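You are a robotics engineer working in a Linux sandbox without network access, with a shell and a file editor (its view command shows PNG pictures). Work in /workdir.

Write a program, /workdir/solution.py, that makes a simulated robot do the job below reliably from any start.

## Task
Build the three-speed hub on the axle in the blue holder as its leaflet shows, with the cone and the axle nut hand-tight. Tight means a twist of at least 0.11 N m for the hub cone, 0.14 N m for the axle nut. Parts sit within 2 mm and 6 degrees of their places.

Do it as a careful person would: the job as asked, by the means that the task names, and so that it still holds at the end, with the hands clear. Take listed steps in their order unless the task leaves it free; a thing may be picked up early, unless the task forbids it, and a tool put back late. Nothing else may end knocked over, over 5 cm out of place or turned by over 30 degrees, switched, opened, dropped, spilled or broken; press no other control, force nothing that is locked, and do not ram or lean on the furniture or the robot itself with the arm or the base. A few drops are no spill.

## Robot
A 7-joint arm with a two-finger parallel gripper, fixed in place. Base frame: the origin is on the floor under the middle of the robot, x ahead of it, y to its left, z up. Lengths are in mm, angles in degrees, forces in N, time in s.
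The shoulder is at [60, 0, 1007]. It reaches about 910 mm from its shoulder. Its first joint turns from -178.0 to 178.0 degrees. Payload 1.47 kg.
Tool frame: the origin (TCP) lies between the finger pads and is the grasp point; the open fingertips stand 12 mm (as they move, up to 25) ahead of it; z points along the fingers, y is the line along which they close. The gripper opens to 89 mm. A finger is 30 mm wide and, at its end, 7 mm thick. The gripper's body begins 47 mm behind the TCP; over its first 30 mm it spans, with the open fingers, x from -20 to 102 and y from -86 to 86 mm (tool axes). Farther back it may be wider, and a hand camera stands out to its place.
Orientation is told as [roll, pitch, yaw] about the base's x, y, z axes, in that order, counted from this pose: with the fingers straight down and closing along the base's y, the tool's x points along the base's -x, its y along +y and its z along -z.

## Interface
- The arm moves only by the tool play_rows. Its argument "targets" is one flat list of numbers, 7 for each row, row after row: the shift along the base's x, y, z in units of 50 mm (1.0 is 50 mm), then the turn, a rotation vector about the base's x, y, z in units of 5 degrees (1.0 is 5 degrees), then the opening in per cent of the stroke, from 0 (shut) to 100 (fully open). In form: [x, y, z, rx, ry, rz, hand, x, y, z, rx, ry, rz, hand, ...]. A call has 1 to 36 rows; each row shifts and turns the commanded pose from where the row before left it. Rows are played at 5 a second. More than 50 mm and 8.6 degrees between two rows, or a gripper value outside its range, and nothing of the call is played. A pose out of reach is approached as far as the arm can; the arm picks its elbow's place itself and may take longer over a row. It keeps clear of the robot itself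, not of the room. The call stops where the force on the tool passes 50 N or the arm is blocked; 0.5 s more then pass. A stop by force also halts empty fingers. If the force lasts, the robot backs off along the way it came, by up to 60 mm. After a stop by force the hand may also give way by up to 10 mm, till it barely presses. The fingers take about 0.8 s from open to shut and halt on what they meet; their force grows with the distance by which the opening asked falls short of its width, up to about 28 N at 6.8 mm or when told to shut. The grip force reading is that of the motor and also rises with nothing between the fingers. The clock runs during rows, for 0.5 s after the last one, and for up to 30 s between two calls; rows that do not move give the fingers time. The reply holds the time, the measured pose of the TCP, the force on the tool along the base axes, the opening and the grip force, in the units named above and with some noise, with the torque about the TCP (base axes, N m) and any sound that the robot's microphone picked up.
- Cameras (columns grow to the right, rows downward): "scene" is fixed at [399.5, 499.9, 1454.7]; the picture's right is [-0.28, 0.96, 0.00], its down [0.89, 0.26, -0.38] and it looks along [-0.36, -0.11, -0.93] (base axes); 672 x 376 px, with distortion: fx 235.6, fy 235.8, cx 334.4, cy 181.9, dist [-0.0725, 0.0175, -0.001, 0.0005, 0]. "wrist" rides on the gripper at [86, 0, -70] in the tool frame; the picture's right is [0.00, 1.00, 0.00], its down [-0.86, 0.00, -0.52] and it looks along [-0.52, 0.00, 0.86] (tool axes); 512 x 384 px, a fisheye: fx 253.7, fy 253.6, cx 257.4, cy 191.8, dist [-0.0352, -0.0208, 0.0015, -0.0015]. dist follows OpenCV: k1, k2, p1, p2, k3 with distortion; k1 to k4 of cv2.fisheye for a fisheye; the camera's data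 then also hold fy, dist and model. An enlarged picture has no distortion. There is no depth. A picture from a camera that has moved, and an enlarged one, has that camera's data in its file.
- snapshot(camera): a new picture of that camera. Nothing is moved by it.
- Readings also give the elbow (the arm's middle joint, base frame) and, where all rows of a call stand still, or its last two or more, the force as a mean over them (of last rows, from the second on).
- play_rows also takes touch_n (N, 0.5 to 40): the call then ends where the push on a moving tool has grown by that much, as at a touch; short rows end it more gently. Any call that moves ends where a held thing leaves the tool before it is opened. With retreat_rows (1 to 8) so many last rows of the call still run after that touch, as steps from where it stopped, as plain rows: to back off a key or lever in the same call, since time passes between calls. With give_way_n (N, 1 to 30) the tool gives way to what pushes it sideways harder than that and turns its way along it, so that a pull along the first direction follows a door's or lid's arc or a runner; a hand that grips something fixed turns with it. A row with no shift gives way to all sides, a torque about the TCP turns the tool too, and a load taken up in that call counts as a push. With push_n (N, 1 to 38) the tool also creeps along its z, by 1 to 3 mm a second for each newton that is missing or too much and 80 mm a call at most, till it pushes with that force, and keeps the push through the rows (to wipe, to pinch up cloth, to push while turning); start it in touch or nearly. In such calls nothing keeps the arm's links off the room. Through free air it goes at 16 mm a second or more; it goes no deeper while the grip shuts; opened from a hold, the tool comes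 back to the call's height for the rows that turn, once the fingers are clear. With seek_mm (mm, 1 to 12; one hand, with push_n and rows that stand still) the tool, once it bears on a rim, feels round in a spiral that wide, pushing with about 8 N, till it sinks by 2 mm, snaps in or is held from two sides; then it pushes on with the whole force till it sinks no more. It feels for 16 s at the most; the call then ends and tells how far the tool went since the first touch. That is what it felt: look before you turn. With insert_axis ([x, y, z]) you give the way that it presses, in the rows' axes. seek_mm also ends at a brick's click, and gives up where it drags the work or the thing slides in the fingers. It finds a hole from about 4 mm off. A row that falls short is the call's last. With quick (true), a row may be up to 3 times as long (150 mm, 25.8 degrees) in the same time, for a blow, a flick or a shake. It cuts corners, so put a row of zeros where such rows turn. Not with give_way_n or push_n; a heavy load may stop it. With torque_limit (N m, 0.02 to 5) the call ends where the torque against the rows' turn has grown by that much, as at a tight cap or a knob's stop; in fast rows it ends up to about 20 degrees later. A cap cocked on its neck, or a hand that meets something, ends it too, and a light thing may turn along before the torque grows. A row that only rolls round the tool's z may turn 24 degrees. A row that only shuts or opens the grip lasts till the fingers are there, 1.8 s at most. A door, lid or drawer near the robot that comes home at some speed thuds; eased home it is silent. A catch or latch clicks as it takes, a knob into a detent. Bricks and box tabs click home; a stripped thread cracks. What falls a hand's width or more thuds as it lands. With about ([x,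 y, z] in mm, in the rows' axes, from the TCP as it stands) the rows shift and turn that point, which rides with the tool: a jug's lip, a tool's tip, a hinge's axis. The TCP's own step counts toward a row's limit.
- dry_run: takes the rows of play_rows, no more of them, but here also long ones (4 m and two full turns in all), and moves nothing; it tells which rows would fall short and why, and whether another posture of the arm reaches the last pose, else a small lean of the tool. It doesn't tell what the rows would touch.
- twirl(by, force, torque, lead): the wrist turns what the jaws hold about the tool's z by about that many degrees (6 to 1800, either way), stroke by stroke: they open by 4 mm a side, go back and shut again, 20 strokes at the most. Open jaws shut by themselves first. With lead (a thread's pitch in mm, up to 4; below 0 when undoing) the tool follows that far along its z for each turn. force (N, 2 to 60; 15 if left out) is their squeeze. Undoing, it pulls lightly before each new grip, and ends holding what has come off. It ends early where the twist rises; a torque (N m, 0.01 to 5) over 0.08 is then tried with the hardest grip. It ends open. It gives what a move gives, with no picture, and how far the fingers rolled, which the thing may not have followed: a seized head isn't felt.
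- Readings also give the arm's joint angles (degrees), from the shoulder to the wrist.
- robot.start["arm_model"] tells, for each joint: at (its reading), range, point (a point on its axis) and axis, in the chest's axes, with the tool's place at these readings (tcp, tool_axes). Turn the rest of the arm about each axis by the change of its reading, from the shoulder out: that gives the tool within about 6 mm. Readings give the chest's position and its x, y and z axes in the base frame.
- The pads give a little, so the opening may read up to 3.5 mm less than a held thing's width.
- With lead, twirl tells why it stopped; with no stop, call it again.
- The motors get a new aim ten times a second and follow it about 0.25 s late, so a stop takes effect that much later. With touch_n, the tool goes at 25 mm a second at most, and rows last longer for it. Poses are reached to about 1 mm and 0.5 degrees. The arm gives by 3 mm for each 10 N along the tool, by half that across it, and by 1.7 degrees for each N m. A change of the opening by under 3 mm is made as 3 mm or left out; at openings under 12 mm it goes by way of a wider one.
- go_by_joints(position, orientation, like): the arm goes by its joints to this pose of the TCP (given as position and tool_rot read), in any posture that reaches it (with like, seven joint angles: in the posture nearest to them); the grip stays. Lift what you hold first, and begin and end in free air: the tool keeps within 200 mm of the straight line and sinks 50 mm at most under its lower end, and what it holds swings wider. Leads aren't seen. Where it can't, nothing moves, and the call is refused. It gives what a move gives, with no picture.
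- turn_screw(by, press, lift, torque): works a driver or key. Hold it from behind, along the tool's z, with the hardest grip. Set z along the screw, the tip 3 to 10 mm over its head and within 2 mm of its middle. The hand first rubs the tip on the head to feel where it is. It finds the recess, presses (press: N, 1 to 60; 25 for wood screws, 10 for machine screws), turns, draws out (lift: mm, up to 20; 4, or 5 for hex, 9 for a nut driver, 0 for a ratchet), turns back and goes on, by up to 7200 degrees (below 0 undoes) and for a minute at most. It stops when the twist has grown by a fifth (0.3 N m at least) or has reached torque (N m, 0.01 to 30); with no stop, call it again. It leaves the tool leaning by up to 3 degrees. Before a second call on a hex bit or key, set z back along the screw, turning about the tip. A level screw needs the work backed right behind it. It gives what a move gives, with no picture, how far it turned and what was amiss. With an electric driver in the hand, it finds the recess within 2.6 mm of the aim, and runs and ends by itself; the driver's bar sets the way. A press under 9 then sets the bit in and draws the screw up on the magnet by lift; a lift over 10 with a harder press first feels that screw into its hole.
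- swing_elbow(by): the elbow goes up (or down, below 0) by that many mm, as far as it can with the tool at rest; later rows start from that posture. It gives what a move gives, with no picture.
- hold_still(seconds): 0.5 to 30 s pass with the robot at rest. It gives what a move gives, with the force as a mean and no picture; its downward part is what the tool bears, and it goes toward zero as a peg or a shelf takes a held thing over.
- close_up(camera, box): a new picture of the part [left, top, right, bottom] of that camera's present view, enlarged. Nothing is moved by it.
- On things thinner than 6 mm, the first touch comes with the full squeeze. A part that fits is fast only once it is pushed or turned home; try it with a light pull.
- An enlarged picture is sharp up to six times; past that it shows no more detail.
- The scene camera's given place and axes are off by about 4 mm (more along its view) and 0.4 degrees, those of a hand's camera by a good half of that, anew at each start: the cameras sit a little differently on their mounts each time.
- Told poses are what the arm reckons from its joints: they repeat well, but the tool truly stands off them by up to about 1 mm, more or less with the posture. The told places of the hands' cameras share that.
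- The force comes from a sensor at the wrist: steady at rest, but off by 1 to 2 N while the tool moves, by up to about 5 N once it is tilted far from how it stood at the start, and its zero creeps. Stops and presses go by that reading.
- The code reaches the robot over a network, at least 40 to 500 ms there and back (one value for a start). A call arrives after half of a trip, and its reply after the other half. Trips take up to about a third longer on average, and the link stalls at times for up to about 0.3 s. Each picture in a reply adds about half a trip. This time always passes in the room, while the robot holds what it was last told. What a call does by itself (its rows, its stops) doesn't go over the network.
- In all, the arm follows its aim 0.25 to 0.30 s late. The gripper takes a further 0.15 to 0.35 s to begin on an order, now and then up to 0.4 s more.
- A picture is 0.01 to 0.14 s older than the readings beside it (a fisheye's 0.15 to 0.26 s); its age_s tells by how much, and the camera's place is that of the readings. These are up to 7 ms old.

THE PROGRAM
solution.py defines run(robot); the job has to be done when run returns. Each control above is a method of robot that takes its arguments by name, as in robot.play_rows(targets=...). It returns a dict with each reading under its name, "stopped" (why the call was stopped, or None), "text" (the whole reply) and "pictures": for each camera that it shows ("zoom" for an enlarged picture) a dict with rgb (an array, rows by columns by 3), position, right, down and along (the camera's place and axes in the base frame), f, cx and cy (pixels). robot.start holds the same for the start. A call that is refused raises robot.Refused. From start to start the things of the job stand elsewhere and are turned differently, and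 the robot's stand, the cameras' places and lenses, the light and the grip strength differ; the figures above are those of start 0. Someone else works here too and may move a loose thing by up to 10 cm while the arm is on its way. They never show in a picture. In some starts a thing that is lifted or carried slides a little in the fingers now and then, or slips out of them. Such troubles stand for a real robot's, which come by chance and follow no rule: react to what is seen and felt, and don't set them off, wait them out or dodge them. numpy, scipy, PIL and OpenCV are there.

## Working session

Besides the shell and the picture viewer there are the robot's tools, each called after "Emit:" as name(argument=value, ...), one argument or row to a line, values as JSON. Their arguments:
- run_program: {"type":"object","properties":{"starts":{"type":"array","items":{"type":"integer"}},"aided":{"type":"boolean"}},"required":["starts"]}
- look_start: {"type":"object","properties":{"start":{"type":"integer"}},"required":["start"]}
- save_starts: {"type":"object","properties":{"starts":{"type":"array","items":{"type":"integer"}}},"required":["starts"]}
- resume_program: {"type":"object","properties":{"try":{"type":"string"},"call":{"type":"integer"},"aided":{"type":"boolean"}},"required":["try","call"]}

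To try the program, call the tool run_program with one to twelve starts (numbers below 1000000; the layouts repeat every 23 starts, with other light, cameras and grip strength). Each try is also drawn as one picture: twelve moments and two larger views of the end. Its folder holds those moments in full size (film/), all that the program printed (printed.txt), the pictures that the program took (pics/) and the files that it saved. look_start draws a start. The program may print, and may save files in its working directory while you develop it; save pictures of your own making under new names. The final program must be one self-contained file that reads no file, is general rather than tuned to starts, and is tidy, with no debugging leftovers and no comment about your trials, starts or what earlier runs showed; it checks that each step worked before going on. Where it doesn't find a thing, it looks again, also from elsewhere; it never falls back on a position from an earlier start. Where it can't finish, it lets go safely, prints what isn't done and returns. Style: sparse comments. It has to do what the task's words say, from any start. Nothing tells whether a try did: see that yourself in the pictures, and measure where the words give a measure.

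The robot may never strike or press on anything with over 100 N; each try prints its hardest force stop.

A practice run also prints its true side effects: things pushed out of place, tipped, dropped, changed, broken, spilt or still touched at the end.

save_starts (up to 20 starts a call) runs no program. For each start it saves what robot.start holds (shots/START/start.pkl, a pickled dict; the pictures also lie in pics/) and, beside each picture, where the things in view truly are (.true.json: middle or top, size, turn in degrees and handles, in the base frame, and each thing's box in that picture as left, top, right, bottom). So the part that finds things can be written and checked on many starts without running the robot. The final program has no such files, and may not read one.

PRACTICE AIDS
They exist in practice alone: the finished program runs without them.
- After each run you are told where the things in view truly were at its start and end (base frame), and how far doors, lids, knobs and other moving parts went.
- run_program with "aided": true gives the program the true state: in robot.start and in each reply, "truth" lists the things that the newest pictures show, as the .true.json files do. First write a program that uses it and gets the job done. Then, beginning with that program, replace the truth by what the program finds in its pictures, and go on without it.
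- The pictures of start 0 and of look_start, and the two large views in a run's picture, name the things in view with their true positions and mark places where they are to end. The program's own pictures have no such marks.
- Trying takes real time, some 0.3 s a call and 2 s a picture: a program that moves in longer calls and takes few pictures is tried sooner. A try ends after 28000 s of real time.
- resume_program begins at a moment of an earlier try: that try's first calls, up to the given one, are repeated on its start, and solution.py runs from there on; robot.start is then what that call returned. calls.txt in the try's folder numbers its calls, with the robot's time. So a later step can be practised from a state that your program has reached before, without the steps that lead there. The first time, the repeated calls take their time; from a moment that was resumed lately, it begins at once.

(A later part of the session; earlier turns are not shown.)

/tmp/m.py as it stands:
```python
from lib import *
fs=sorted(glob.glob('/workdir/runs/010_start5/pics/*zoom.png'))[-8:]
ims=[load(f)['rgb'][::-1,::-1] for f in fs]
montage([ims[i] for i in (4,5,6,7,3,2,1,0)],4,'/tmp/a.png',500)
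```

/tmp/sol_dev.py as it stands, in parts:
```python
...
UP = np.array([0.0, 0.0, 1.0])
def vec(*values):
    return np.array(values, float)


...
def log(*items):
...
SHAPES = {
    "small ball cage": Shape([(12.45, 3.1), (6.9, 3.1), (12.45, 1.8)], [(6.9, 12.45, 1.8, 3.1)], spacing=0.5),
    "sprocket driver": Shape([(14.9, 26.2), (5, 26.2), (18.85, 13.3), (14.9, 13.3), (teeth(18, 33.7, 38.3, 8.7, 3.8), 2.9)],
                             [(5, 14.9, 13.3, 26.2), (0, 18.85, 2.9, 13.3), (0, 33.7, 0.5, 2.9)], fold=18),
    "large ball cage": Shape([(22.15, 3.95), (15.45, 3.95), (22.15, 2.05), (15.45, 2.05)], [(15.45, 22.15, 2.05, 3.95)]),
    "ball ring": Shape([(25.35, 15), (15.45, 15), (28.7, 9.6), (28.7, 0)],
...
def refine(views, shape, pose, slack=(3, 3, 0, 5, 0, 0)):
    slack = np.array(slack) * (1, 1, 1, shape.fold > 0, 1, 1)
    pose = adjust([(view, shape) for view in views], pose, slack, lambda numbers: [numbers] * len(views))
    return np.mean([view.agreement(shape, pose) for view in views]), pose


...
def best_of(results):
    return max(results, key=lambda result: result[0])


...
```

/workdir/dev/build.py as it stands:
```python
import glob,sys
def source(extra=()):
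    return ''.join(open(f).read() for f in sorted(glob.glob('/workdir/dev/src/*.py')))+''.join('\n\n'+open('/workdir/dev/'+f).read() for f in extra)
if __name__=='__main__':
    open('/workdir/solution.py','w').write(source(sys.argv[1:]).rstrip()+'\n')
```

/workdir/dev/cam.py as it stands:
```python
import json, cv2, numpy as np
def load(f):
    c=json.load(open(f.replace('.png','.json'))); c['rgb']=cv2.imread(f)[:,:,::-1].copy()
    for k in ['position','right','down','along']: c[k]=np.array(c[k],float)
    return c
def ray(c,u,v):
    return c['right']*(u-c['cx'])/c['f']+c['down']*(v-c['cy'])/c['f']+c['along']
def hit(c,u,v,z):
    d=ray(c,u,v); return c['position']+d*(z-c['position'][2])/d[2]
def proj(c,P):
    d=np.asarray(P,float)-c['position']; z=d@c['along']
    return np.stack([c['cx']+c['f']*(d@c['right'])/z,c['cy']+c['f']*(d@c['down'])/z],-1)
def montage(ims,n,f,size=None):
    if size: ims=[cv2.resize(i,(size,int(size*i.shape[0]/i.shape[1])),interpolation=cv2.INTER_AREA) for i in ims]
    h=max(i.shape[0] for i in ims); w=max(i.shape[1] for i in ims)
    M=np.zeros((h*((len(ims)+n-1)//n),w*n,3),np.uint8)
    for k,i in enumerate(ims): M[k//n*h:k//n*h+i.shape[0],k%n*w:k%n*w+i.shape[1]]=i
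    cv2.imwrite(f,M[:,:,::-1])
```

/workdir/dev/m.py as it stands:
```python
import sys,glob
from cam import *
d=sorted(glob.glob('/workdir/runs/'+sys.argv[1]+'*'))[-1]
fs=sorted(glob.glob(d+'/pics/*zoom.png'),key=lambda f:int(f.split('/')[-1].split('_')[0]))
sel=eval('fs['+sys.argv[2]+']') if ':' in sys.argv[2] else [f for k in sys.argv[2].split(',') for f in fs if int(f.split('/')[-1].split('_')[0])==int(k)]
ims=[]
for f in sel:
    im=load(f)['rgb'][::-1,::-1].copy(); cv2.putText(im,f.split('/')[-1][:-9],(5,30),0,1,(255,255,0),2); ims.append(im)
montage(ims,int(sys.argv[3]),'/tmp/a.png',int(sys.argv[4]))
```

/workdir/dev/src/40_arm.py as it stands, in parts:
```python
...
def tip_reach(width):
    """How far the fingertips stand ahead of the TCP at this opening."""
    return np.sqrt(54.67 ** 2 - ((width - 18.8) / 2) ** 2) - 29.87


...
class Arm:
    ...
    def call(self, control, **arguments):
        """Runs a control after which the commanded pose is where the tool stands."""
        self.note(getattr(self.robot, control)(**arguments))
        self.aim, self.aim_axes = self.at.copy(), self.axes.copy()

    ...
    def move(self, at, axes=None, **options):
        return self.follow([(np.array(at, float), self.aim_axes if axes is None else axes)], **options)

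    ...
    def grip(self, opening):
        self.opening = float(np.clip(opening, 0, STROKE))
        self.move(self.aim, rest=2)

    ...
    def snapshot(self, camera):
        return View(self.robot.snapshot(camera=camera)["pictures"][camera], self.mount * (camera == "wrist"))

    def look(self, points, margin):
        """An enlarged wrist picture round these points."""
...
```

```bash
cd /workdir/dev; cat src/30_vision.py src/40_arm.py
```

```text
# ---- Pictures ----

class View:
    """A picture with its camera; mount is the camera's true shift and turn off the told ones, in its own axes."""

    def __init__(self, picture, mount=np.zeros(6)):
        self.picture = picture
        self.rgb = np.asarray(picture["rgb"])
        self.focal = picture["f"]
        self.centre = vec(picture["cx"], picture["cy"])
        told = np.array([picture["right"], picture["down"], picture["along"]], float).T
        self.told_axes = Rotation.from_matrix(told).as_matrix()
        self.screens = []
        self.fields = {}
        self.remount(mount)

    def remount(self, mount):
        self.eye = np.array(self.picture["position"], float) + self.told_axes @ mount[:3]
        self.axes = self.told_axes @ turn(mount[3:])

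    def project(self, points):
        local = (points - self.eye) @ self.axes
        flat, depth = local[..., :2], local[..., 2:]
        k = self.picture.get("dist")
        if k is None:
            return self.centre + self.focal * flat / np.maximum(depth, 1e-3)
        side = np.linalg.norm(flat, axis=-1, keepdims=True) + 1e-9
        angle = np.arctan2(side, depth)
        r = angle if self.picture["model"] == "fisheye" else np.tan(np.minimum(angle, 1.3))
        r = np.where(angle < 1.2, r * (1 + k[0] * r ** 2 + k[1] * r ** 4), 9)
        return self.centre + self.focal * flat / side * r

    def on_level(self, pixel, z):
        ray = self.axes @ vec(*((pixel - self.centre) / self.focal), 1)
        return self.eye + ray * (z - self.eye[2]) / ray[2]

    def middle_on(self, z):
        return self.on_level(np.array(self.rgb.shape[1::-1]) / 2, z)

    def scale_at(self, point):
        return self.focal / ((point - self.eye) @ self.axes[:, 2])

    def frames(self, points):
        pixels = self.project(points)
        return ((pixels > 3) & (pixels < np.array(self.rgb.shape[1::-1]) - 4)).all(-1)

    def shows(self, points):
        seen = self.frames(points)
        for screen in self.screens:
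            seen &= ~screen(points, self.eye)
        return seen

    def sample(self, image, pixels):
        grid = np.asarray(pixels, np.float32)
        grid = grid if grid.ndim == 3 else grid[None]
        values = cv2.remap(image, grid, None, cv2.INTER_LINEAR, borderMode=cv2.BORDER_REPLICATE)
        return values if np.ndim(pixels) == 3 else values[0]

    @cached_property
    def tones(self):
        smooth = cv2.GaussianBlur(self.rgb.astype(np.float32), (0, 0), 0.7)
        return np.log(smooth + 20)

    def field(self, shrink):
        """Edge directions as doubled angles, of length near 1 on any clear edge."""
        if shrink not in self.fields:
            image = cv2.GaussianBlur(self.tones, (0, 0), 0.5 * shrink)[::shrink, ::shrink]
            gx, gy = cv2.Scharr(image, -1, 1, 0) / 32, cv2.Scharr(image, -1, 0, 1) / 32
            xx, yy, xy = (gx * gx).mean(2), (gy * gy).mean(2), (gx * gy).mean(2)
            power = xx + yy
            floor = 0.012 ** 2 + 3 * np.median(power) + 0.35 * cv2.GaussianBlur(power, (0, 0), 1.5)
            self.fields[shrink] = np.dstack([xx - yy, 2 * xy]) / (power + floor)[..., None]
        return self.fields[shrink]

    def outline(self, shape, pose):
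        """The shape's edges in this picture: own-frame points, pixels and normals."""
        axes = axes_of(pose)
        points, tangents = shape.edges((self.eye - pose[:3]) @ axes)
        world = points @ axes.T + pose[:3]
        seen = self.shows(world)
        pixels = self.project(world[seen])
        way = self.project(world[seen] + 0.1 * tangents[seen] @ axes.T) - pixels
        way /= np.linalg.norm(way, axis=1)[:, None] + 1e-9
        return points[seen], pixels, way[:, ::-1] * (1, -1)

    def shrink_at(self, point):
        return max(1, int(round(self.scale_at(point) / 3.5)))

    def agreement(self, shape, pose):
        """Share of the shape's edges that the picture shows."""
        _, pixels, normals = self.outline(shape, pose)
        if len(pixels) < 20:
            return 0.0
        shrink = self.shrink_at(pose[:3])
        return float((self.sample(self.field(shrink), pixels / shrink) * doubled(normals)).sum(1).mean())

    def nearest_edges(self, pixels, normals, reach):
        """Distance along each normal to the best edge near by, and how clear that edge is."""
        steps = np.arange(-np.ceil(reach) - 1.5, np.ceil(reach) + 2, 0.5)
        lines = pixels[:, None] + steps[:, None] * normals[:, None]
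        side = normals[:, None, ::-1] * (1, -1)
        profile = sum(self.sample(self.tones, lines + k * side) for k in (-1, 0, 1)) / 3
        slope = np.sqrt(((profile[:, 4:] - profile[:, :-4]) ** 2).mean(2)) / 2
        before, here, after, steps = slope[:, :-2], slope[:, 1:-1], slope[:, 2:], steps[3:-3]
        merit = np.sqrt(here) * ((here >= before) & (here > after)) * np.exp(-(steps / reach) ** 2)
        row, best = np.arange(len(pixels)), merit.argmax(1)
        before, here, after = before[row, best], here[row, best], after[row, best]
        fine = np.clip(0.25 * (after - before) / np.maximum(2 * here - before - after, 1e-6), -0.25, 0.25)
        return steps[best] + fine, (merit[row, best] > 0) * here ** 2 / (here ** 2 + 0.025 ** 2)


def doubled(normals):
    return np.c_[normals[:, 0] ** 2 - normals[:, 1] ** 2, 2 * normals[:, 0] * normals[:, 1]].astype(np.float32)


def slide(view, shape, pose, reach):
    """Slides the shape over its level, up to reach; gives the best agreement and pose."""
    _, pixels, normals = view.outline(shape, pose)
    if len(pixels) < 20:
        return 0.0, pose
    middle = pose[:3] + axes_of(pose)[:, 2] * shape.points[:, 2].mean()
    shrink = view.shrink_at(middle)
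    span = int(np.ceil(reach * view.scale_at(middle) / shrink))
    field = np.pad(view.field(shrink).transpose(2, 0, 1), ((0, 0), (span, span + 1), (span, span + 1)))
    size = 2 * span + 1
    total = np.zeros((size, size), np.float32)
    for (u, v), (a, b) in zip(np.rint(pixels / shrink).astype(int).tolist(), doubled(normals).tolist()):
        total += a * field[0, v:v + size, u:u + size] + b * field[1, v:v + size, u:u + size]
    v, u = np.unravel_index(total.argmax(), total.shape)
    moved = pose.copy()
    moved[:3] += view.on_level(view.project(middle) + shrink * vec(u - span, v - span), middle[2]) - middle
    return float(total[v, u]) / len(pixels), moved


def adjust(sightings, start, slack, place, reaches=(0.7, 0.5, 0.35, 0.25, 0.25)):
    """Fits numbers to the edges of (view, shape) pairs. place(numbers) gives the pose for each pair;
    slack is how far each number is likely to be off its start."""
    slack = np.array(slack, float)
    numbers, free = np.array(start, float), np.flatnonzero(slack)
    for reach in reaches:
        marks, gaps, weights = [], [], []
        for (view, shape), pose in zip(sightings, place(numbers)):
            points, pixels, normals = view.outline(shape, pose)
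            scale = view.scale_at(pose[:3])
            marks.append((view, points, normals / scale))
            if len(points):
                width = max(reach * scale, 1.2)
                gap, weight = view.nearest_edges(pixels, normals, 1.5 * width)
                gaps.append(gap / scale)
                weights.append(weight / (1 + (1.5 * gap / width) ** 2) ** 2)
        if not gaps:
            break

        def across(trial):
            return np.concatenate([(view.project(points @ axes_of(pose).T + pose[:3]) * normals).sum(1)
                                   for (view, points, normals), pose in zip(marks, place(trial))])

        base = across(numbers)
        slopes = np.array([(across(numbers + 0.01 * np.eye(len(numbers))[i]) - base) / 0.01 for i in free])
        weighted = slopes * np.concatenate(weights) / 0.25 ** 2
        firm = slack[free] ** -2.0
        numbers[free] += np.linalg.solve(weighted @ slopes.T + np.diag(firm),
                                         weighted @ np.concatenate(gaps) + firm * (start - numbers)[free])
    place(numbers)
    return numbers


def refine(views, shape, pose, slack=(3, 3, 0, 5, 0, 0)):
    slack = np.array(slack) * (1, 1, 1, shape.fold > 0, 1, 1)
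    pose = adjust([(view, shape) for view in views], pose, slack, lambda numbers: [numbers] * len(views))
    return np.mean([view.agreement(shape, pose) for view in views]), pose


def yaw_trials(shape, pose):
    if not shape.fold:
        return [pose]
    count = int(np.clip(2 * np.pi * shape.radius / shape.fold / 0.6, 5, 24))
    return [pose + vec(0, 0, 0, 360 / shape.fold * k / count, 0, 0) for k in range(count)]


def best_of(results):
    return max(results, key=lambda result: result[0])


def match(view, shape, pose, reach, any_yaw=True, slack=(3, 3, 0, 5, 0, 0)):
    trials = yaw_trials(shape, pose) if any_yaw else [pose]
    return refine([view], shape, best_of(slide(view, shape, trial, reach) for trial in trials)[1], slack)


def solve_mount(views, shape, poses, level):
    """The camera mount under which all views agree on one pose of the shape on that level; gives both."""
    marks = shape.points[::10]
    seen = [view.project(marks @ axes_of(pose).T + pose[:3]) for view, pose in zip(views, poses)]
    start = np.r_[np.mean(poses, 0)[:2], level, poses[0][3], np.zeros(8)]
    slack = vec(20, 20, 0.01, 10, 0.1, 0.1, 2.5, 2.5, 2.5, 0.3, 0.3, 0.3)

    def place(numbers):
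        for view in views:
            view.remount(numbers[6:])
        return [numbers[:6]] * len(views)

    def misfit(numbers):
        world = marks @ axes_of(place(numbers)[0]).T + numbers[:3]
        return np.concatenate([(view.project(world) - pixels).ravel() / 3 for view, pixels in zip(views, seen)]
                              + [(numbers - start) / slack])

    numbers = adjust([(view, shape) for view in views], least_squares(misfit, start).x, slack, place)
    return numbers[6:], numbers[:6]


# ---- Arm ----

CAMERA = vec(86, 0, -70)
PALM = 47.0
STROKE = 88.8


class Trouble(Exception):
    pass


def tip_reach(width):
    """How far the fingertips stand ahead of the TCP at this opening."""
    return np.sqrt(54.67 ** 2 - ((width - 18.8) / 2) ** 2) - 29.87


def hand_axes(facing, lean=0.0):
    """Fingers down with the camera on the side of facing; lean swings the fingertips to that side."""
    return turn([0, 0, facing]) @ turn([0, -lean, 0]) @ np.diag([1.0, -1.0, -1.0])


def hand_points(width):
    """Points that fill the fingers, their links, the body and the camera, in the tool's frame."""
    tip, half = tip_reach(width), width / 2
    boxes = [((-15, half, tip - 8), (15, half + 7, tip), 3.5), ((-15, half, -25), (15, half + 16, tip - 8), 6),
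             ((-15, half, -75), (15, 54 + 0.38 * width, -25), 9), ((-27, 0, -80), (30, 52, -PALM), 9),
             ((-58, 0, -120), (-30, 18, -81), 9), ((30, 0, -120), (108, 16, -64), 9), ((-45, 0, -290), (45, 52, -80), 15)]
    points = np.vstack([np.stack(np.meshgrid(*[np.linspace(a, b, int((b - a) / step) + 2) for a, b in zip(low, high)]),
                                 -1).reshape(-1, 3) for low, high, step in boxes])
    return np.vstack([points, points * (1, -1, 1)])


class Arm:
    def __init__(self, robot):
        self.robot = robot
        self.mount = np.zeros(6)
        self.note(robot.start)
        self.aim, self.aim_axes = self.at.copy(), self.axes.copy()
        self.opening = STROKE
        joints = np.array(robot.start["arm_model"]["point"])
        self.shoulder = joints[0] + robot.start["chest position"]
        self.span = np.linalg.norm(joints[3] - joints[1]) + np.linalg.norm(joints[5] - joints[3])
        hand = np.array(robot.start["arm_model"]["tcp"]) - joints[5]
        self.hand_length = abs(hand @ robot.start["arm_model"]["axis"][6])
        self.hand_offset = np.sqrt(hand @ hand - self.hand_length ** 2)

    def note(self, reply):
        self.reply = reply
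        self.at = np.array(reply["position"], float)
        self.axes = Rotation.from_euler("xyz", reply["tool_rot"], degrees=True).as_matrix() @ hand_axes(180)
        self.force = np.array(reply["force"], float)
        self.width = reply["grip_width"]
        self.joints = reply["joint angles"]
        self.stopped = reply["stopped"]

    def call(self, control, **arguments):
        """Runs a control after which the commanded pose is where the tool stands."""
        self.note(getattr(self.robot, control)(**arguments))
        self.aim, self.aim_axes = self.at.copy(), self.axes.copy()

    def outward(self, point):
        return bearing(point[:2] - self.shoulder[:2])

    def wrist_angle(self, at, axes):
        return wrap(self.outward(at - self.hand_length * axes[:, 2]) - bearing(axes[:, 1]) - 90)

    def wrist(self, at, axes):
        flange = at - self.hand_length * axes[:, 2]
        inward = np.cross(axes[:, 2], np.cross(self.shoulder - flange, axes[:, 2]))
        return flange + self.hand_offset * inward / (np.linalg.norm(inward) + 1e-6)

    def stretch(self, at, axes):
        return np.linalg.norm(self.wrist(at, axes) - self.shoulder)

    def reaches(self, at, axes, spare=6.0):
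        return (apart(self.wrist(at, axes), self.shoulder) > 190 and self.stretch(at, axes) < self.span - spare
                and abs(self.wrist_angle(at, axes)) < 160)

    def steady(self, at, axes):
        """A hand that leans in line with the forearm puts a bent arm near a singular posture."""
        aside = abs(wrap(bearing(axes[:, 0]) - self.outward(at)))
        return axes[2, 0] < 0.15 or (aside <= 100 and (aside >= 55 or apart(at, self.shoulder) > 630))

    def forearm_points(self, at, axes):
        wrist = self.wrist(at, axes)
        way = (self.shoulder - wrist) / self.stretch(at, axes)
        underside = [55 * (np.cross(way, UP) * np.sin(a) - UP * np.cos(a)) for a in np.linspace(-1.5, 1.5, 13)]
        return (wrist + np.arange(-50, 200, 12)[:, None, None] * way + underside).reshape(-1, 3)

    def within_reach(self, at, axes):
        while self.stretch(at, axes) > self.span - 12:
            at = at - 3 * heading(self.outward(at))
        return at

    def follow(self, poses, step=40.0, rest=0, **options):
        """Plays straight rows through (position, axes) poses; tells whether the call was stopped."""
        rows, at, axes = [], self.aim, self.aim_axes
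        hand = float(np.clip(100 * self.opening / STROKE, 0, 100))
        for next_at, next_axes in poses:
            shift, swing = next_at - at, turn_between(axes, next_axes)
            count = int(max(1, np.ceil(np.linalg.norm(shift) / step), np.ceil(np.linalg.norm(swing) / 8)))
            rows += [[*(shift / count / 50), *(swing / count / 5), hand]] * count
            at, axes = next_at, next_axes
        rows += [[0, 0, 0, 0, 0, 0, hand]] * rest
        for batch in np.array_split(rows, -(-len(rows) // 36)):
            self.note(self.robot.play_rows(targets=batch.ravel().tolist(), **options))
            if self.stopped:
                break
        if self.stopped and shift.any():
            at = at + shift * ((self.at - at) @ shift) / (shift @ shift)
        if np.linalg.norm(self.at - at) > 4 or np.linalg.norm(turn_between(self.axes, axes)) > 2:
            at, axes = self.at, self.axes
        self.aim, self.aim_axes = np.array(at, float), axes
        return bool(self.stopped)

    def move(self, at, axes=None, **options):
        return self.follow([(np.array(at, float), self.aim_axes if axes is None else axes)], **options)

    def shift(self, by, **options):
        return self.move(self.aim + by, **options)

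    def trust_readings(self, share):
        self.aim = self.aim + share * (self.at - self.aim)
        self.aim_axes = turn(share * turn_between(self.aim_axes, self.axes)) @ self.aim_axes

    def swing_to(self, start, end):
        """Poses between two poses that turn the wrist the way its range allows."""
        (at, axes), (end_at, end_axes) = start, end
        facing, end_facing = bearing(axes[:, 1]) + 90, bearing(end_axes[:, 1]) + 90
        lean, end_lean = np.degrees(np.arcsin([axes[2, 0], end_axes[2, 0]]))
        rough = (wrap(self.outward(end_at) - self.outward(at))
                 + self.wrist_angle(at, axes) - self.wrist_angle(end_at, end_axes))
        swing = rough + wrap(end_facing - facing - rough)
        count = int(max(1, np.linalg.norm(end_at - at) // 30 + 1, np.hypot(swing, end_lean - lean) // 7.5 + 1))
        return [(at + (end_at - at) * k, hand_axes(facing + swing * k, lean + (end_lean - lean) * k))
                for k in np.arange(1, count) / count] + [end]

    def grip(self, opening):
        self.opening = float(np.clip(opening, 0, STROKE))
        self.move(self.aim, rest=2)

    def settle(self, at, axes, within=0.3, tries=8):
        """Comes down on a pose until it stands there; the joints stick at shorter steps."""
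        bias = np.zeros(3)
        for attempt in range(tries):
            dodge = heading(self.outward(at) + 90) * 2.0 * (attempt > 0)
            self.follow([(at + bias + dodge + 3 * UP, axes), (at + bias + 1.5 * UP, axes), (at + bias, axes)], rest=1)
            if apart(self.at, at) < within * (1 + attempt / tries):
                break
            bias -= (self.at - at) / (attempt + 1.5)

    def snapshot(self, camera):
        return View(self.robot.snapshot(camera=camera)["pictures"][camera], self.mount * (camera == "wrist"))

    def look(self, points, margin):
        """An enlarged wrist picture round these points."""
        lens = self.robot.start["pictures"]["wrist"]
        camera_axes = self.axes @ np.array([[0, 1, 0], [-0.856, 0, -0.517], [-0.517, 0, 0.856]]).T
        wide = View(dict(lens, position=self.at + self.axes @ CAMERA, right=camera_axes[:, 0],
                         down=camera_axes[:, 1], along=camera_axes[:, 2]), self.mount)
        rim = np.vstack([camera_axes.T[:2], -camera_axes.T[:2]]) * margin
        pixels = wide.project((np.atleast_2d(points)[:, None] + rim).reshape(-1, 3))
        middle, half = (pixels.min(0) + pixels.max(0)) / 2, max(np.ptp(pixels, axis=0).max() / 2, 42)
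        size = np.array(wide.rgb.shape[1::-1])
        middle = np.clip(middle, 30, size - 30)
        box = [int(v) for v in (*np.maximum(middle - half, 0), *np.minimum(middle + half, size))]
        view = View(self.robot.close_up(camera="wrist", box=box)["pictures"]["zoom"], self.mount)
        view.screens.append(self.finger_screen())
        return view

    def finger_screen(self):
        at, axes, half, tip = self.at, self.axes, self.width / 2, tip_reach(self.width)

        def hides(points, eye):
            start = (points - at) @ axes
            rays = (eye - at) @ axes - start + 1e-9
            hidden = np.zeros(points.shape[:-1], bool)
            for near, far in ((half - 0.3, half + 14), (-half + 0.3, -half - 14)):
                a, b = (vec(-16.5, near, -60) - start) / rays, (vec(16.5, far, tip + 0.5) - start) / rays
                hidden |= np.maximum(a, b).min(-1) > np.maximum(np.minimum(a, b).max(-1), 0)
            return hidden

        return hides
```

```bash
cd /workdir/dev; cat src/50_find.py src/70_bench.py
```

```text
# ---- Finding things ----

BENCH_GUESS = 740.0
BOARD_TOP = 13.0
MAT_END, ZONE_END = -345.0, 415.0
MAP_CELL = 2.0
MAP_BACK, MAP_LEFT = np.arange(-300, 420, MAP_CELL), np.arange(-440, 600, MAP_CELL)


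def level_grid(origin, angle, along, across):
    a, b = np.meshgrid(along, across, indexing="ij")
    return origin + a[..., None] * heading(angle) + b[..., None] * heading(angle + 90)


def disc(radius):
    return cv2.getStructuringElement(cv2.MORPH_ELLIPSE, (2 * int(radius) + 1,) * 2)


def is_green(rgb):
    r, g, b = np.moveaxis(rgb + 3.0, -1, 0)
    return (g > 1.08 * r) & (g > 1.03 * b)


def blue_plates(view):
    """Rough poses of blue plates of the holder's size on a green mat, the likeliest first."""
    grid = level_grid(vec(0, 0, BENCH_GUESS + 10), 0, np.arange(-900, 1000, 3.0), np.arange(-950, 950, 3.0))
    top = view.sample(view.rgb, view.project(grid)) * view.shows(grid)[..., None]
    r, g, b = np.moveaxis(top + 3.0, -1, 0)
    blue = cv2.morphologyEx(np.uint8((b > 1.35 * r) & (b > 1.15 * g)), cv2.MORPH_CLOSE, disc(3))
    count, labels, stats, _ = cv2.connectedComponentsWithStats(blue)
    plates = []
    for i in range(1, count):
        area = 9 * stats[i, 4]
        if not 2500 < area < 12000:
            continue
        blob = np.uint8(labels == i)
        green = is_green(top[cv2.dilate(blob, disc(10)) > cv2.dilate(blob, disc(3))]).mean()
        (x, y), (length, width), angle = cv2.minAreaRect(np.float32(grid[blob > 0][:, :2]))
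        if green > 0.4:
            plates.append((green - abs(area / 6500 - 1), vec(x, y, BENCH_GUESS, angle + 90 * (length > width), 0, 0)))
    return [pose for _, pose in sorted(plates, key=lambda plate: -plate[0])]


def paints(rgb, mat, scale):
    """Masks of the colours that parts have, told against the mat's colour."""
    ratio = np.log((cv2.GaussianBlur(rgb.astype(np.float32), (0, 0), 0.8) + 2) / np.float32(mat + 2))
    red, light, blue = ratio[..., 0] - ratio[..., 1], ratio[..., 1], ratio[..., 2] - ratio[..., 1]
    plain = (red > 0.11) & (red < 0.38) & (blue > -0.02) & (blue < 0.42)
    black = (plain & (light < -0.25)) | (plain & (blue > red) & (light < 0.1)) | (light < -1.1)
    steel = plain & (light > -0.6) & (blue < red + 0.01)
    gold = (blue < -0.3) & (blue < -0.95 * red)
    near_gold, near_steel = (cv2.dilate(np.uint8(mask), disc(reach * scale + 0.5)) > 0
                             for mask, reach in ((gold, 1.5), (steel, 2.5)))
    return {"black": black, "steel": steel, "grey": black | steel, "gold": gold, "balls": near_gold & near_steel,
            "copper": (red > 0.42) & (blue < -0.1) & (blue > -0.85 * red),
            "red": (red > 0.62) & (blue < -0.1) & (blue > -0.85 * red),
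            "wood": (red > 0.36) & (red < 0.62) & (blue < -0.08) & (blue > -0.8 * red),
            "mat": np.hypot(red, blue) < 0.11}


def cover_of(view, mask, shape, pose):
    """How much more of the mask lies within the shape's silhouette than round it."""
    span = np.linspace(-1, 1, 40) * (shape.radius + 4)
    grid = level_grid(vec(0, 0, shape.height / 2), 0, span, span).reshape(-1, 3)
    grid = grid[np.hypot(grid[:, 0], grid[:, 1]) < span[-1]]
    eye = (view.eye - pose[:3]) @ axes_of(pose)
    inside = shape.hides(2 * grid - eye, eye)
    world = grid @ axes_of(pose).T + pose[:3]
    seen, values = view.shows(world), view.sample(np.float32(mask), view.project(world))
    if min((seen & inside).sum(), (seen & ~inside).sum()) < 10:
        return 0.0
    return float(values[seen & inside].mean() - values[seen & ~inside].mean())


def ring_spots(view, mask, inner, outer, z, count=5):
    """Where the mask shows rings of these radii on that level."""
    cell = max(outer / 14, 0.6)
    middle = view.middle_on(z)
    span = 0.9 * len(view.rgb) / view.scale_at(middle)
    grid = level_grid(middle, 0, np.arange(-span, span, cell), np.arange(-span, span, cell))
    top = view.sample(np.float32(mask), view.project(grid)) * view.frames(grid)
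    reach = int((outer + 5) / cell)
    r = cell * np.hypot(*np.mgrid[-reach:reach + 1, -reach:reach + 1])
    ring, hole, rim = (r > inner) & (r < outer), r < inner - 1, (r > outer + 1) & (r < outer + 5)
    merit = cv2.filter2D(top, -1, ring / ring.sum() - 0.25 * hole / hole.sum() - 0.75 * rim / rim.sum())
    peaks = (merit > 0.25) & (merit >= cv2.dilate(merit, disc(reach // 2)))
    return grid[peaks][np.argsort(-merit[peaks])[:count]]


def parts_in(view, mat, level, names=LOOKS):
    """The upright parts that a picture of the bench shows."""
    masks, found = paints(view.rgb, mat, view.scale_at(view.middle_on(level))), []
    for name in names:
        paint, (inner, outer, z), least_edges, least_cover = LOOKS[name]
        for spot in ring_spots(view, masks[paint], inner, outer, level + z):
            part = Part(name, np.r_[spot - z * UP, 0, 0, 0])
            around = view.project(spot + np.c_[circle(outer + 5), np.zeros(120)])
            if name in ON_PEGS and view.sample(np.float32(masks["wood"]), around).mean() > 0.4:
                part.pose[:3] = view.on_level(view.project(spot), level + PEG_TOP + z) - z * UP
            if (any(apart(other.pose, spot) < other.shape.radius > outer + 10 for other in found)
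                    or not part.in_view(view, 1) or cover_of(view, masks[paint], part.shape, part.pose) < least_cover):
                continue
            edges, part.pose = match(view, part.shape, part.pose, 3)
            cover = cover_of(view, masks[paint], part.shape, part.pose)
            if edges > least_edges and cover > least_cover:
                part.score = edges + cover / 2
                found.append(part)
    return distinct(found)


def distinct(parts):
    kept = []
    for part in sorted(parts, key=lambda part: -part.score):
        if all(apart(part.pose, other.pose) > max(part.shape.radius, other.shape.radius) + 2 for other in kept):
            kept.append(part)
    return kept


def mat_colour(view):
    return np.median(view.rgb[is_green(view.rgb)], axis=0)


def fixture_heights(views, grid):
    """Heights over the map of what is no loose part: leaflets, boards, the holder and the other job's things."""
    bare, wood = np.zeros((2, *grid.shape[:2]), bool)
    for view in views:
        masks, pixels, framed = paints(view.rgb, mat_colour(view), 1), view.project(grid), view.frames(grid)
        bare |= framed & (view.sample(np.float32(masks["mat"]), pixels) > 0.5)
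        wood |= framed & (view.sample(np.float32(masks["wood"]), pixels) > 0.5)
    back, left = np.meshgrid(MAP_BACK, MAP_LEFT, indexing="ij")
    leaflets = cv2.morphologyEx(np.uint8(~bare & (back > 90) & (left > MAT_END)), cv2.MORPH_OPEN, np.ones((45, 45)))
    heights = np.minimum(2.3 * MAP_CELL * np.cumsum(np.maximum.accumulate(leaflets, 0), 0), 350)
    wood = cv2.morphologyEx(cv2.morphologyEx(np.uint8(wood & ~bare), cv2.MORPH_OPEN, disc(2)), cv2.MORPH_CLOSE, disc(9))
    for area, height in ((wood > 0, BOARD_TOP), ((abs(back) < 35) & (abs(left) < 49), 12),
                         ((left > ZONE_END) | (left < MAT_END - 60), 50)):
        heights[area] = np.maximum(heights[area], height)
    return np.float32(heights)


# ---- The bench ----

class Bench:
    """Knows where things are, and gets the hand about among them."""

    def __init__(self, robot):
        self.arm = Arm(robot)
        self.level = BENCH_GUESS
        self.axle = None
        self.back = 0.0
        self.mat = None
        self.fixtures = None
        self.loose = []
        self.stack = []

    @property
    def tip(self):
        return self.axle + AXLE_TOP * UP

    def fly(self, at, axes):
        """A straight move through free air."""
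        arm = self.arm
        for _ in range(3):
            arm.follow(arm.swing_to((arm.aim, arm.aim_axes), (at, axes)), rest=1)
            if np.linalg.norm(arm.at - at) < 3 and np.linalg.norm(turn_between(arm.axes, axes)) < 1.5:
                arm.trust_readings(0.3)
                return
        raise Trouble("the arm does not get to its aim")

    def square_up(self, direction):
        """Brings the arm into its plain posture, high over the bench and facing that way."""
        at = self.arm.shoulder + 420 * heading(direction)
        self.arm.call("go_by_joints", position=[float(at[0]), float(at[1]), float(self.level + 380)],
                      orientation=[0.0, 0.0, float(wrap(direction - 180))], like=[float(direction), 0, 0, 90, 0, 90, 0])

    def overlook(self, target, distance, radius):
        """A picture of the bench round the target, from as nearly straight above as the arm reaches."""
        facing = self.arm.outward(target)
        for slant in range(0, 60, 3):
            axes = hand_axes(facing, 16 + slant)
            eye = target + distance * (np.cos(np.radians(slant)) * UP - np.sin(np.radians(slant)) * heading(facing))
            if self.arm.stretch(eye - axes @ CAMERA, axes) < self.arm.span - 15:
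                break
        (self.fly if self.fixtures is None else self.travel)(eye - axes @ CAMERA, axes)
        return self.arm.look(target, radius)

    def holder_guesses(self):
        for picture in self.arm.robot.start["pictures"].values():
            yield from blue_plates(View(picture))[:1]
        for direction in (0, 45, 90, -45, -90, 135, -135):
            try:
                self.square_up(direction)
            except self.arm.robot.Refused:
                continue
            self.fly(self.arm.aim + 60 * heading(direction), hand_axes(direction, 35))
            for camera in ("wrist", "scene"):
                yield from blue_plates(self.arm.snapshot(camera))[:1]

    def find_holder(self):
        for guess in self.holder_guesses():
            self.square_up(self.arm.outward(guess))
            view = self.overlook(guess[:3], 400, 110)
            trials = [np.r_[view.on_level(view.project(guess[:3]), guess[2] + rise), guess[3] + twist, 0, 0]
                      for rise in range(-40, 41, 10) for twist in range(-8, 9, 2)]
            score, pose = refine([view], HOLDER, best_of(slide(view, HOLDER, trial, 45) for trial in trials)[1],
                                 (5, 5, 10, 3, 0, 0))
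            log('holder', score, pose)
            if score > 0.25:
                self.axle, self.level, self.mat = pose[:3], pose[2], mat_colour(view)
                self.back = self.arm.outward(pose) + wrap(pose[3] - self.arm.outward(pose), 180)
                return
        raise Trouble("the blue holder was not found")

    def calibrate(self):
        """Finds the camera's true mount from views all round the axle, and the bench's height by touch."""
        arm, views, poses = self.arm, [], []
        outward = arm.outward(self.axle)
        for side, out, aside, up in ((-135, 0, 0, 45), (-45, 10, 35, 95), (45, 10, -35, 95), (135, 0, 0, 45), (0, 0, 0, 40)):
            facing = outward + side
            at = self.tip + out * heading(facing) + aside * heading(facing + 90) + up * UP
            self.fly(arm.within_reach(at, hand_axes(facing)), hand_axes(facing))
            view = arm.look([self.tip, self.axle + 10 * UP], 22)
            score, pose = match(view, HOLDER, np.r_[self.axle, self.back, 0, 0], 14, False, (5, 5, 8, 3, 0.5, 0.5))
            log('cal', score, pose)
            if score > 0.25:
                views.append(view)
                poses.append(pose)
                self.axle = np.mean(poses, 0)[:3]
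        if len(views) < 3:
            raise Trouble("the axle was not made out")
        arm.move(self.tip - (PALM - 12) * UP, step=10, touch_n=4)
        if not (arm.stopped or arm.shift(-25 * UP, step=1, touch_n=3)):
            raise Trouble("the axle was not felt")
        arm.move(arm.aim, rest=1)
        self.level = arm.at[2] + PALM - AXLE_TOP
        arm.shift(90 * UP)
        arm.mount, pose = solve_mount(views, HOLDER, poses, self.level)
        self.axle, self.back = pose[:3], pose[3]
        log('mount', arm.mount, pose, [view.agreement(HOLDER, pose) for view in views])

    def at(self, back, left):
        return self.axle + back * heading(self.back) + left * heading(self.back + 90)

    def survey_spots(self):
        return ([self.at(-125, left) for left in (-210, -10, 190, 390)]
                + [self.at(80, left) for left in (390, 190, -10, -210)])

    def local(self, points):
        return (points - self.axle) @ turn([0, 0, self.back])

    def hub_tubes(self):
        return [(0, 6, 0, AXLE_TOP), (0, 13, 0, 50), (0, 30, 0, 30)] + [
            (0, part.shape.radius + apart(part.pose, self.axle), 0, part.pose[2] + part.shape.height - self.level)
            for part in self.stack]

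    def parts_seen(self, view, names=LOOKS):
        view.screens.append(screen_of(np.r_[self.axle, 0, 0, 0], *self.hub_tubes()))
        mat = mat_colour(view) if is_green(view.rgb).mean() > 0.15 else self.mat
        return [part for part in parts_in(view, mat, self.level, names) if self.local(part.pose[:3])[1] < ZONE_END]

    def survey(self):
        views = [self.overlook(spot, 390, 150) for spot in self.survey_spots()]
        self.loose = distinct([part for view in views for part in self.parts_seen(view)])
        self.fixtures = fixture_heights(views, level_grid(self.axle, self.back, MAP_BACK, MAP_LEFT))
        for part in self.loose: log('loose', part.name, part.score, part.pose)

    def heights(self, margin, skip=None):
        """A map of how high things stand, each made wider by the margin."""
        heights = self.fixtures.copy()
        columns = [(self.axle, radius, top) for _, radius, _, top in self.hub_tubes()]
        columns += [(part.middle, part.shape.radius, 2 * part.middle[2] - part.pose[2] - self.level)
                    for part in self.loose if part is not skip]
        for centre, radius, top in columns:
            back, left, _ = self.local(centre)
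            within = np.hypot(MAP_BACK[:, None] - back, MAP_LEFT - left) < radius + 1
            heights[within] = np.maximum(heights[within], top)
        return cv2.dilate(heights, disc(margin / MAP_CELL))

    def headroom(self, heights, body, at, axes):
        """How far the hand (body, in the tool's frame) and the forearm stay over whatever stands on the bench."""
        points = self.local(np.vstack([body @ axes.T + at, self.arm.forearm_points(at, axes)]))
        cells = np.rint((points[:, :2] - (MAP_BACK[0], MAP_LEFT[0])) / MAP_CELL).astype(int)
        under = heights[tuple(np.clip(cells, 0, np.array(heights.shape) - 1).T)]
        return np.min(points[:, 2] - under, where=under > 0, initial=99)

    def travel(self, at, axes, load=np.zeros((0, 3))):
        """Goes up as far as needed to pass over everything, across and down."""
        arm, heights = self.arm, self.heights(10)
        body = np.vstack([hand_points(arm.width), hand_points(max(arm.opening, arm.width)), load])
        for cruise in np.arange(min(arm.aim[2], at[2]), self.level + 420, 20):
            start, end = ((arm.within_reach(np.r_[p[:2], cruise], a) if cruise > p[2] + 1 else p, a)
                          for p, a in ((arm.aim, arm.aim_axes), (at, axes)))
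            path = [start] + arm.swing_to(start, end)
            if all(self.headroom(heights, body, *pose) > 8 for pose in path):
                break
        log('travel', cruise - self.level, at)
        arm.follow(path[:-1])
        if end[0] is not at:
            self.fly(*end)
        self.fly(at, axes)
```

```bash
cd /workdir/dev; cat src/80_hand.py t_a.py t_b.py
```

```text
# ---- Handling ----

LEAN = 28.0


def grasp_pose(part, facing, lean):
    width, corner, edge = HOLDS[part.name]
    axes = hand_axes(facing, lean)
    ahead = min(15, (edge - corner) / np.tan(np.radians(lean) + 1e-6))
    return part.pose[:3] + corner * UP - ahead * heading(facing) - axes @ (-15, 0, tip_reach(width)), axes


class Handler(Bench):
    """Picks parts up, carries them and puts them down."""

    def __init__(self, robot):
        super().__init__(robot)
        self.held = None
        self.grasp = None

    def hold(self, part):
        self.held = part
        self.grasp = (part.pose[:3] - self.arm.at) @ self.arm.axes, self.arm.axes.T @ axes_of(part.pose)

    def held_pose(self):
        return pose_from(self.arm.at + self.arm.axes @ self.grasp[0], self.arm.axes @ self.grasp[1])

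    def load(self):
        rings = np.vstack([circle(self.held.shape.radius * k)[::4] for k in (0.3, 0.65, 1)])
        return np.c_[rings, np.zeros(len(rings))] @ self.grasp[1].T + self.grasp[0]

    def plan_grasp(self, part, leans, wanted):
        """The facing and lean from which the hand takes the part with the most room about it."""
        outward = self.arm.outward(part.pose)
        facings = {"sliding clutch": part.pose[3] + np.arange(0, 360, 90),
                   "axle nut": part.pose[3] + np.arange(30, 360, 60)}.get(part.name, outward + np.arange(-150, 151, 10))
        body = hand_points(HOLDS[part.name][0] + 9)
        maps = [(self.heights(margin, part), cost) for margin, cost in ((14, 0), (8, 30), (4, 90), (2, 200), (0, 400))]
        options = []
        for facing in facings:
            for lean in leans:
                at, axes = grasp_pose(part, facing, lean)
                if self.arm.reaches(at, axes, 8) and self.arm.reaches(at + 40 * UP, axes, 8) and self.arm.steady(at, axes):
                    cramp = next((cost for heights, cost in maps if self.headroom(heights, body, at, axes) > 1.5), None)
                    if cramp is not None:
                        strain = max(0, self.arm.stretch(at, axes) - self.arm.span + 25)
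                        options.append((cramp + abs(wrap(facing - outward)) + 4 * abs(lean - wanted) + 2 * strain, facing, lean))
        log('plan', part.name, min(options, default=None))
        return min(options)[1:] if options else None

    def pick(self, part, facing, lean):
        arm, width = self.arm, HOLDS[part.name][0]
        arm.opening = width + 24
        at, axes = grasp_pose(part, facing, lean)
        self.travel(at + 40 * UP, axes)
        view = arm.look(part.middle, part.shape.radius + 12)
        score, part.pose = match(view, part.shape, part.pose, 6)
        log('near', part.name, score, part.pose)
        at, axes = grasp_pose(part, facing, lean)
        arm.opening = width + 9
        arm.move(at + 25 * UP, axes, rest=2)
        arm.move(at + 4 * UP, axes, step=5, touch_n=4)
        arm.move(at, axes, step=1, touch_n=3, rest=1)
        log('down', arm.at - at, arm.stopped, arm.force)
        arm.grip(width - 9)
        log('shut', arm.width, arm.reply['grip_force'], arm.force, arm.at - at)
        self.hold(part)
        self.grasp[0][1] = 0
        self.loose.remove(part)
        arm.shift(25 * UP, step=8)
        log('lifted', arm.width, arm.force, arm.stopped)


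ORDER=["small ball cage","sprocket driver","large ball cage","ball ring","clutch sleeve","sliding clutch","planet carrier","sun gear"]+["planet gear"]*3+["gear ring","carrier cover","thrust washer","hub shell","small ball cage","hub cone"]
LAST={"large ball cage":55.3,"ball ring":51.7,"planet carrier":86.5,"sun gear":109,"planet gear":100,"gear ring":92,"carrier cover":103}
def run(robot):
    b=Handler(robot); arm=b.arm; b.find_holder(); b.calibrate(); b.survey(); pins=[]; out=arm.outward(b.axle)
    for name in ORDER:
      for attempt in range(3):
        part=max((p for p in b.loose if p.name==name),key=lambda p:p.score); origin=part.pose[:3].copy()
        facing,lean=b.plan_grasp(part,[38],38) if name in ('large ball cage','ball ring') else b.plan_grasp(part,[0],0)
        b.pick(part,facing,lean)
        facing=out+(70*np.sign(wrap(facing-arm.outward(origin))) if lean else 0); off=np.zeros(3)
        if name=='planet gear':
            off=pins[-1]; facing+=wrap(bearing(off)-facing,180)
        if name=='carrier cover':
            facing+=wrap(cyaw-bearing((hand_axes(facing,lean)@b.grasp[1])[:,0]),120)
        axes=hand_axes(facing,lean)
        b.travel(b.tip+8*UP-(part.shape.radius+22)*heading(facing)-axes@b.grasp[0],axes,b.load())
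        if arm.width<HOLDS[name][0]-3:
            log('LOST'); b.loose+=[p for p in b.parts_seen(b.overlook(origin,350,130),[name]) if all(apart(p.pose,q.pose)>5 for q in b.loose)]; continue
        p0=b.held_pose()
        view=arm.look([b.tip,p0[:3]-part.shape.radius*heading(facing)+part.shape.height*UP],12)
        s,part.pose=match(view,part.shape,p0,4,False)
        s2,tip=match(view,AXLE_TIP,np.r_[b.tip,0,0,0],4)
        log('inhand',s,(part.pose-p0)[:4],'tip',s2,tip[:2]-b.tip[:2],arm.width,np.int32(arm.joints))
        b.hold(part)
        at=tip[:3]+off-axes@b.grasp[0]
        arm.move(at+8*UP); arm.settle(at+3*UP,axes)
        depth=151-LAST.get(name,40)
        if not lean: depth=min(depth,at[2]-b.tip[2]+45)
        arm.move(at-depth*UP,step=1.5,touch_n=3.5)
        if arm.stopped:
            log('seat first',b.held_pose()[:3]-b.axle,arm.force); arm.move(at-depth*UP,step=1,touch_n=5)
        log('seat',name,b.held_pose()[:3]-b.axle,arm.at-at,(arm.stopped or '')[:17],arm.force,arm.width)
        if name=='hub cone': arm.look(b.held_pose()[:3],30); return
        arm.grip(arm.width+6)
        arm.move(at+8*UP,step=20)
        b.fly(b.tip+35*UP,hand_axes(out))
        view=arm.look(b.axle+90*UP,50)
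        if name=='planet gear': pins.pop()
        if name=='planet carrier':
            s,p=match(view,part.shape,np.r_[b.axle+86.5*UP,part.pose[3],0,0],3,False); log('carrier',s,p,part.pose); cyaw=p[3]
            pins=[axes_of(p)@np.r_[q,0] for q in PINS]
        break
def run(robot):
    robot.start['pictures']=robot.snapshot(camera='wrist')['pictures']
    arm=Arm(robot); arm.opening=13.7; arm.mount=vec(0.10,0.68,0.10,-0.09,0.11,-0.18); axle=vec(540.9,35.5,740.9); z=149.7
    for by in (360,360,720):
        arm.call('twirl',by=by,lead=1.5,torque=0.05)
        log(arm.reply['text'])
        v=arm.look(axle+z*UP,30)
        s,p=best_of(refine([v],SHAPES['hub cone'],np.r_[axle+k*UP,0,0,0],(.2,.2,3,0,0,0)) for k in np.arange(z-12,z+1,1.0)); z=p[2]-axle[2]
        log(s,p[:3]-axle,arm.at-axle)
```

```bash
cd /workdir/dev; cat > t_b.py <<'EOF'
def run(robot):
    robot.start['pictures']=robot.snapshot(camera='wrist')['pictures']
    arm=Arm(robot); arm.opening=13.7; arm.mount=vec(0.10,0.68,0.10,-0.09,0.11,-0.18); axle=vec(540.9,35.5,740.9); z=125
    log(arm.at-axle, arm.force)
    arm.grip(30)
    arm.move(arm.aim,rest=3)
    v=arm.look(axle+140*UP,30)
    arm.move(axle+(133-tip_reach(22.7))*UP,step=2,touch_n=4)
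    log(arm.at-axle, arm.force,arm.stopped)
    for by in (360,360,360,720):
        arm.call('twirl',by=by,lead=1.0,torque=0.06)
        log(arm.reply['text'])
        v=arm.look(axle+132*UP,25)
        s,p=best_of(refine([v],SHAPES['hub cone'],np.r_[axle+k*UP,0,0,0],(.2,.2,3,0,0,0)) for k in np.arange(z-4,z+1,1.0)); z=p[2]-axle[2]
        log(s,p[:3]-axle,arm.at-axle)
EOF
python3 build.py t_b.py; ls /workdir/runs | tail -5; ls /workdir/runs/019_start20; ls /workdir/start0/pics
```

```text
016_start6
017_start6
018_start6
019_start20
020_start20
calls.txt
film
film.png
log.txt
pics
printed.txt
solution.py
000_scene.json
000_scene.png
000_wrist.json
000_wrist.png
```

Emit:
resume_program(
  try="019_start20",
  call=409,
)

```text
start 20: the program ran to its end; ended at 841 s after 13 calls; force stops 0; side effects: none; picture: runs/021_start20/film.png
truly, at the start (base frame, mm): small ball cage middle [414.0, 273.0, 761.0], turned -84.0 degrees; sprocket driver middle [496.0, 369.0, 753.0], turned 118.0 degrees; large ball cage middle [632.0, 16.0, 743.0], turned -144.0 degrees; ball ring middle [519.0, 218.0, 747.0], turned -177.0 degrees; clutch sleeve middle [687.0, 281.0, 745.0], turned -113.0 degrees; sliding clutch middle [611.0, 171.0, 744.0], turned 8.0 degrees; planet carrier middle [465.0, 35.0, 751.0], turned 59.0 degrees; planet gear middle [341.0, -139.0, 744.0], turned 125.0 degrees; planet gear middle [356.0, 103.0, 744.0], turned -171.0 degrees; gear ring middle [428.0, -189.0, 746.0], turned 117.0 degrees; carrier cover middle [475.0, -72.0, 745.0], turned 88.0 degrees; thrust washer middle [424.0, 181.0, 760.0], turned -84.0 degrees; hub shell middle [574.0, -83.0, 774.0], turned 112.0 degrees; small ball cage middle [419.0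, 227.0, 761.0], turned -84.0 degrees; lock washer middle [429.0, 135.0, 760.0], turned -84.0 degrees; hub cone middle [541.0, -240.0, 747.0], turned -170.0 degrees
truly, at the end (base frame, mm): sprocket driver middle [540.0, 35.0, 795.0], turned 78.0 degrees; hub shell middle [540.0, 35.0, 835.0], turned 117.0 degrees; small ball cage middle [540.0, 35.0, 862.0], turned -117.0 degrees; lock washer middle [429.0, 135.0, 760.0], turned -84.0 degrees; hub cone middle [540.0, 35.0, 870.0], turned 92.0 degrees; axle nut middle [406.0, -89.0, 744.0], turned -69.0 degrees; hub leaflet middle [789.0, 35.0, 873.0], turned -90.0 degrees; long peg board middle [422.0, 204.0, 751.0], turned -84.0 degrees
```

```bash
cd /workdir/dev; cat ../runs/021_start20/log.txt; python3 m.py 021 0: 5 380
```

```text
[0.10 -0.30 179.60] [-0.40 -0.80 0.50]
[0.90 -0.20 153.10] [-0.10 -0.30 0.80] stopped in row 16: the force on the tool changed by as much as was asked; the commanded pose now lies on the row's line, as far along as the tool got
time: 730.6
position: [540.6, 35.2, 894.0]
tool_rot: [0.1, 0.0, 34.0]
force: [0.1, -0.6, 0.5]
mean force: [0.34, -0.48, 0.49]
ft_torque: [0.08, 0.03, -0.01]
grip_width: 33.6
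grip_force: 0.1
joint angles: [12.9, 7.2, -9.0, 121.0, 1.6, 51.9, 149.0]
elbow: [148.1, 11.8, 1291.0]
chest position: [-0.1, 0.1, 1007.1]
chest axes: [[1.0, 0.0, 0.0], [0.0, 1.0, 0.0], [0.0, 0.0, 1.0]]
fingers rolled: 360.0
strokes: 5
0.37 [-0.18 -0.09 124.18] [-0.30 -0.30 153.10]
time: 779.3
position: [539.6, 35.8, 895.0]
tool_rot: [0.2, -0.2, -28.2]
force: [0.3, -0.4, 0.8]
mean force: [0.4, -0.62, 0.28]
ft_torque: [0.06, 0.05, -0.01]
grip_width: 34.8
grip_force: 0.1
joint angles: [79.0, 49.7, -90.4, 117.3, 53.1, 72.8, 175.4]
elbow: [153.9, 209.0, 1197.1]
chest position: [-0.1, 0.1, 1007.1]
chest axes: [[1.0, 0.0, 0.0], [0.0, 1.0, 0.0], [0.0, 0.0, 1.0]]
fingers rolled: 360.0
strokes: 6
0.36 [-0.31 -0.19 122.49] [-1.30 0.30 154.10]
time: 828.4
position: [540.4, 35.9, 894.0]
tool_rot: [-0.1, -0.3, 83.4]
force: [0.0, -0.6, 0.9]
mean force: [0.28, -0.38, 0.99]
ft_torque: [0.09, 0.01, -0.01]
grip_width: 34.3
grip_force: 0.2
joint angles: [57.4, 12.2, -55.5, 120.8, 13.0, 52.8, 91.3]
elbow: [145.0, 53.0, 1286.9]
chest position: [-0.1, 0.1, 1007.1]
chest axes: [[1.0, 0.0, 0.0], [0.0, 1.0, 0.0], [0.0, 0.0, 1.0]]
fingers rolled: 312.0
strokes: 6
stopped: the twist at the wrist rose to the torque asked for
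0.37 [-0.20 -0.07 121.84] [-0.50 0.40 153.10]
time: 841.0
position: [540.7, 35.6, 894.2]
tool_rot: [0.1, -0.3, 54.8]
force: [0.2, -0.7, 0.9]
mean force: [0.27, -0.63, 0.77]
ft_torque: [0.11, 0.03, -0.01]
grip_width: 34.3
grip_force: 0.1
joint angles: [60.1, 13.2, -58.4, 120.7, 14.5, 53.1, 118.7]
elbow: [145.1, 59.0, 1286.0]
chest position: [-0.1, 0.1, 1007.1]
chest axes: [[1.0, 0.0, 0.0], [0.0, 1.0, 0.0], [0.0, 0.0, 1.0]]
fingers rolled: 21.0
strokes: 2
stopped: the twist at the wrist rose to the torque asked for
0.36 [-0.20 -0.15 121.50] [-0.20 0.10 153.30]
```

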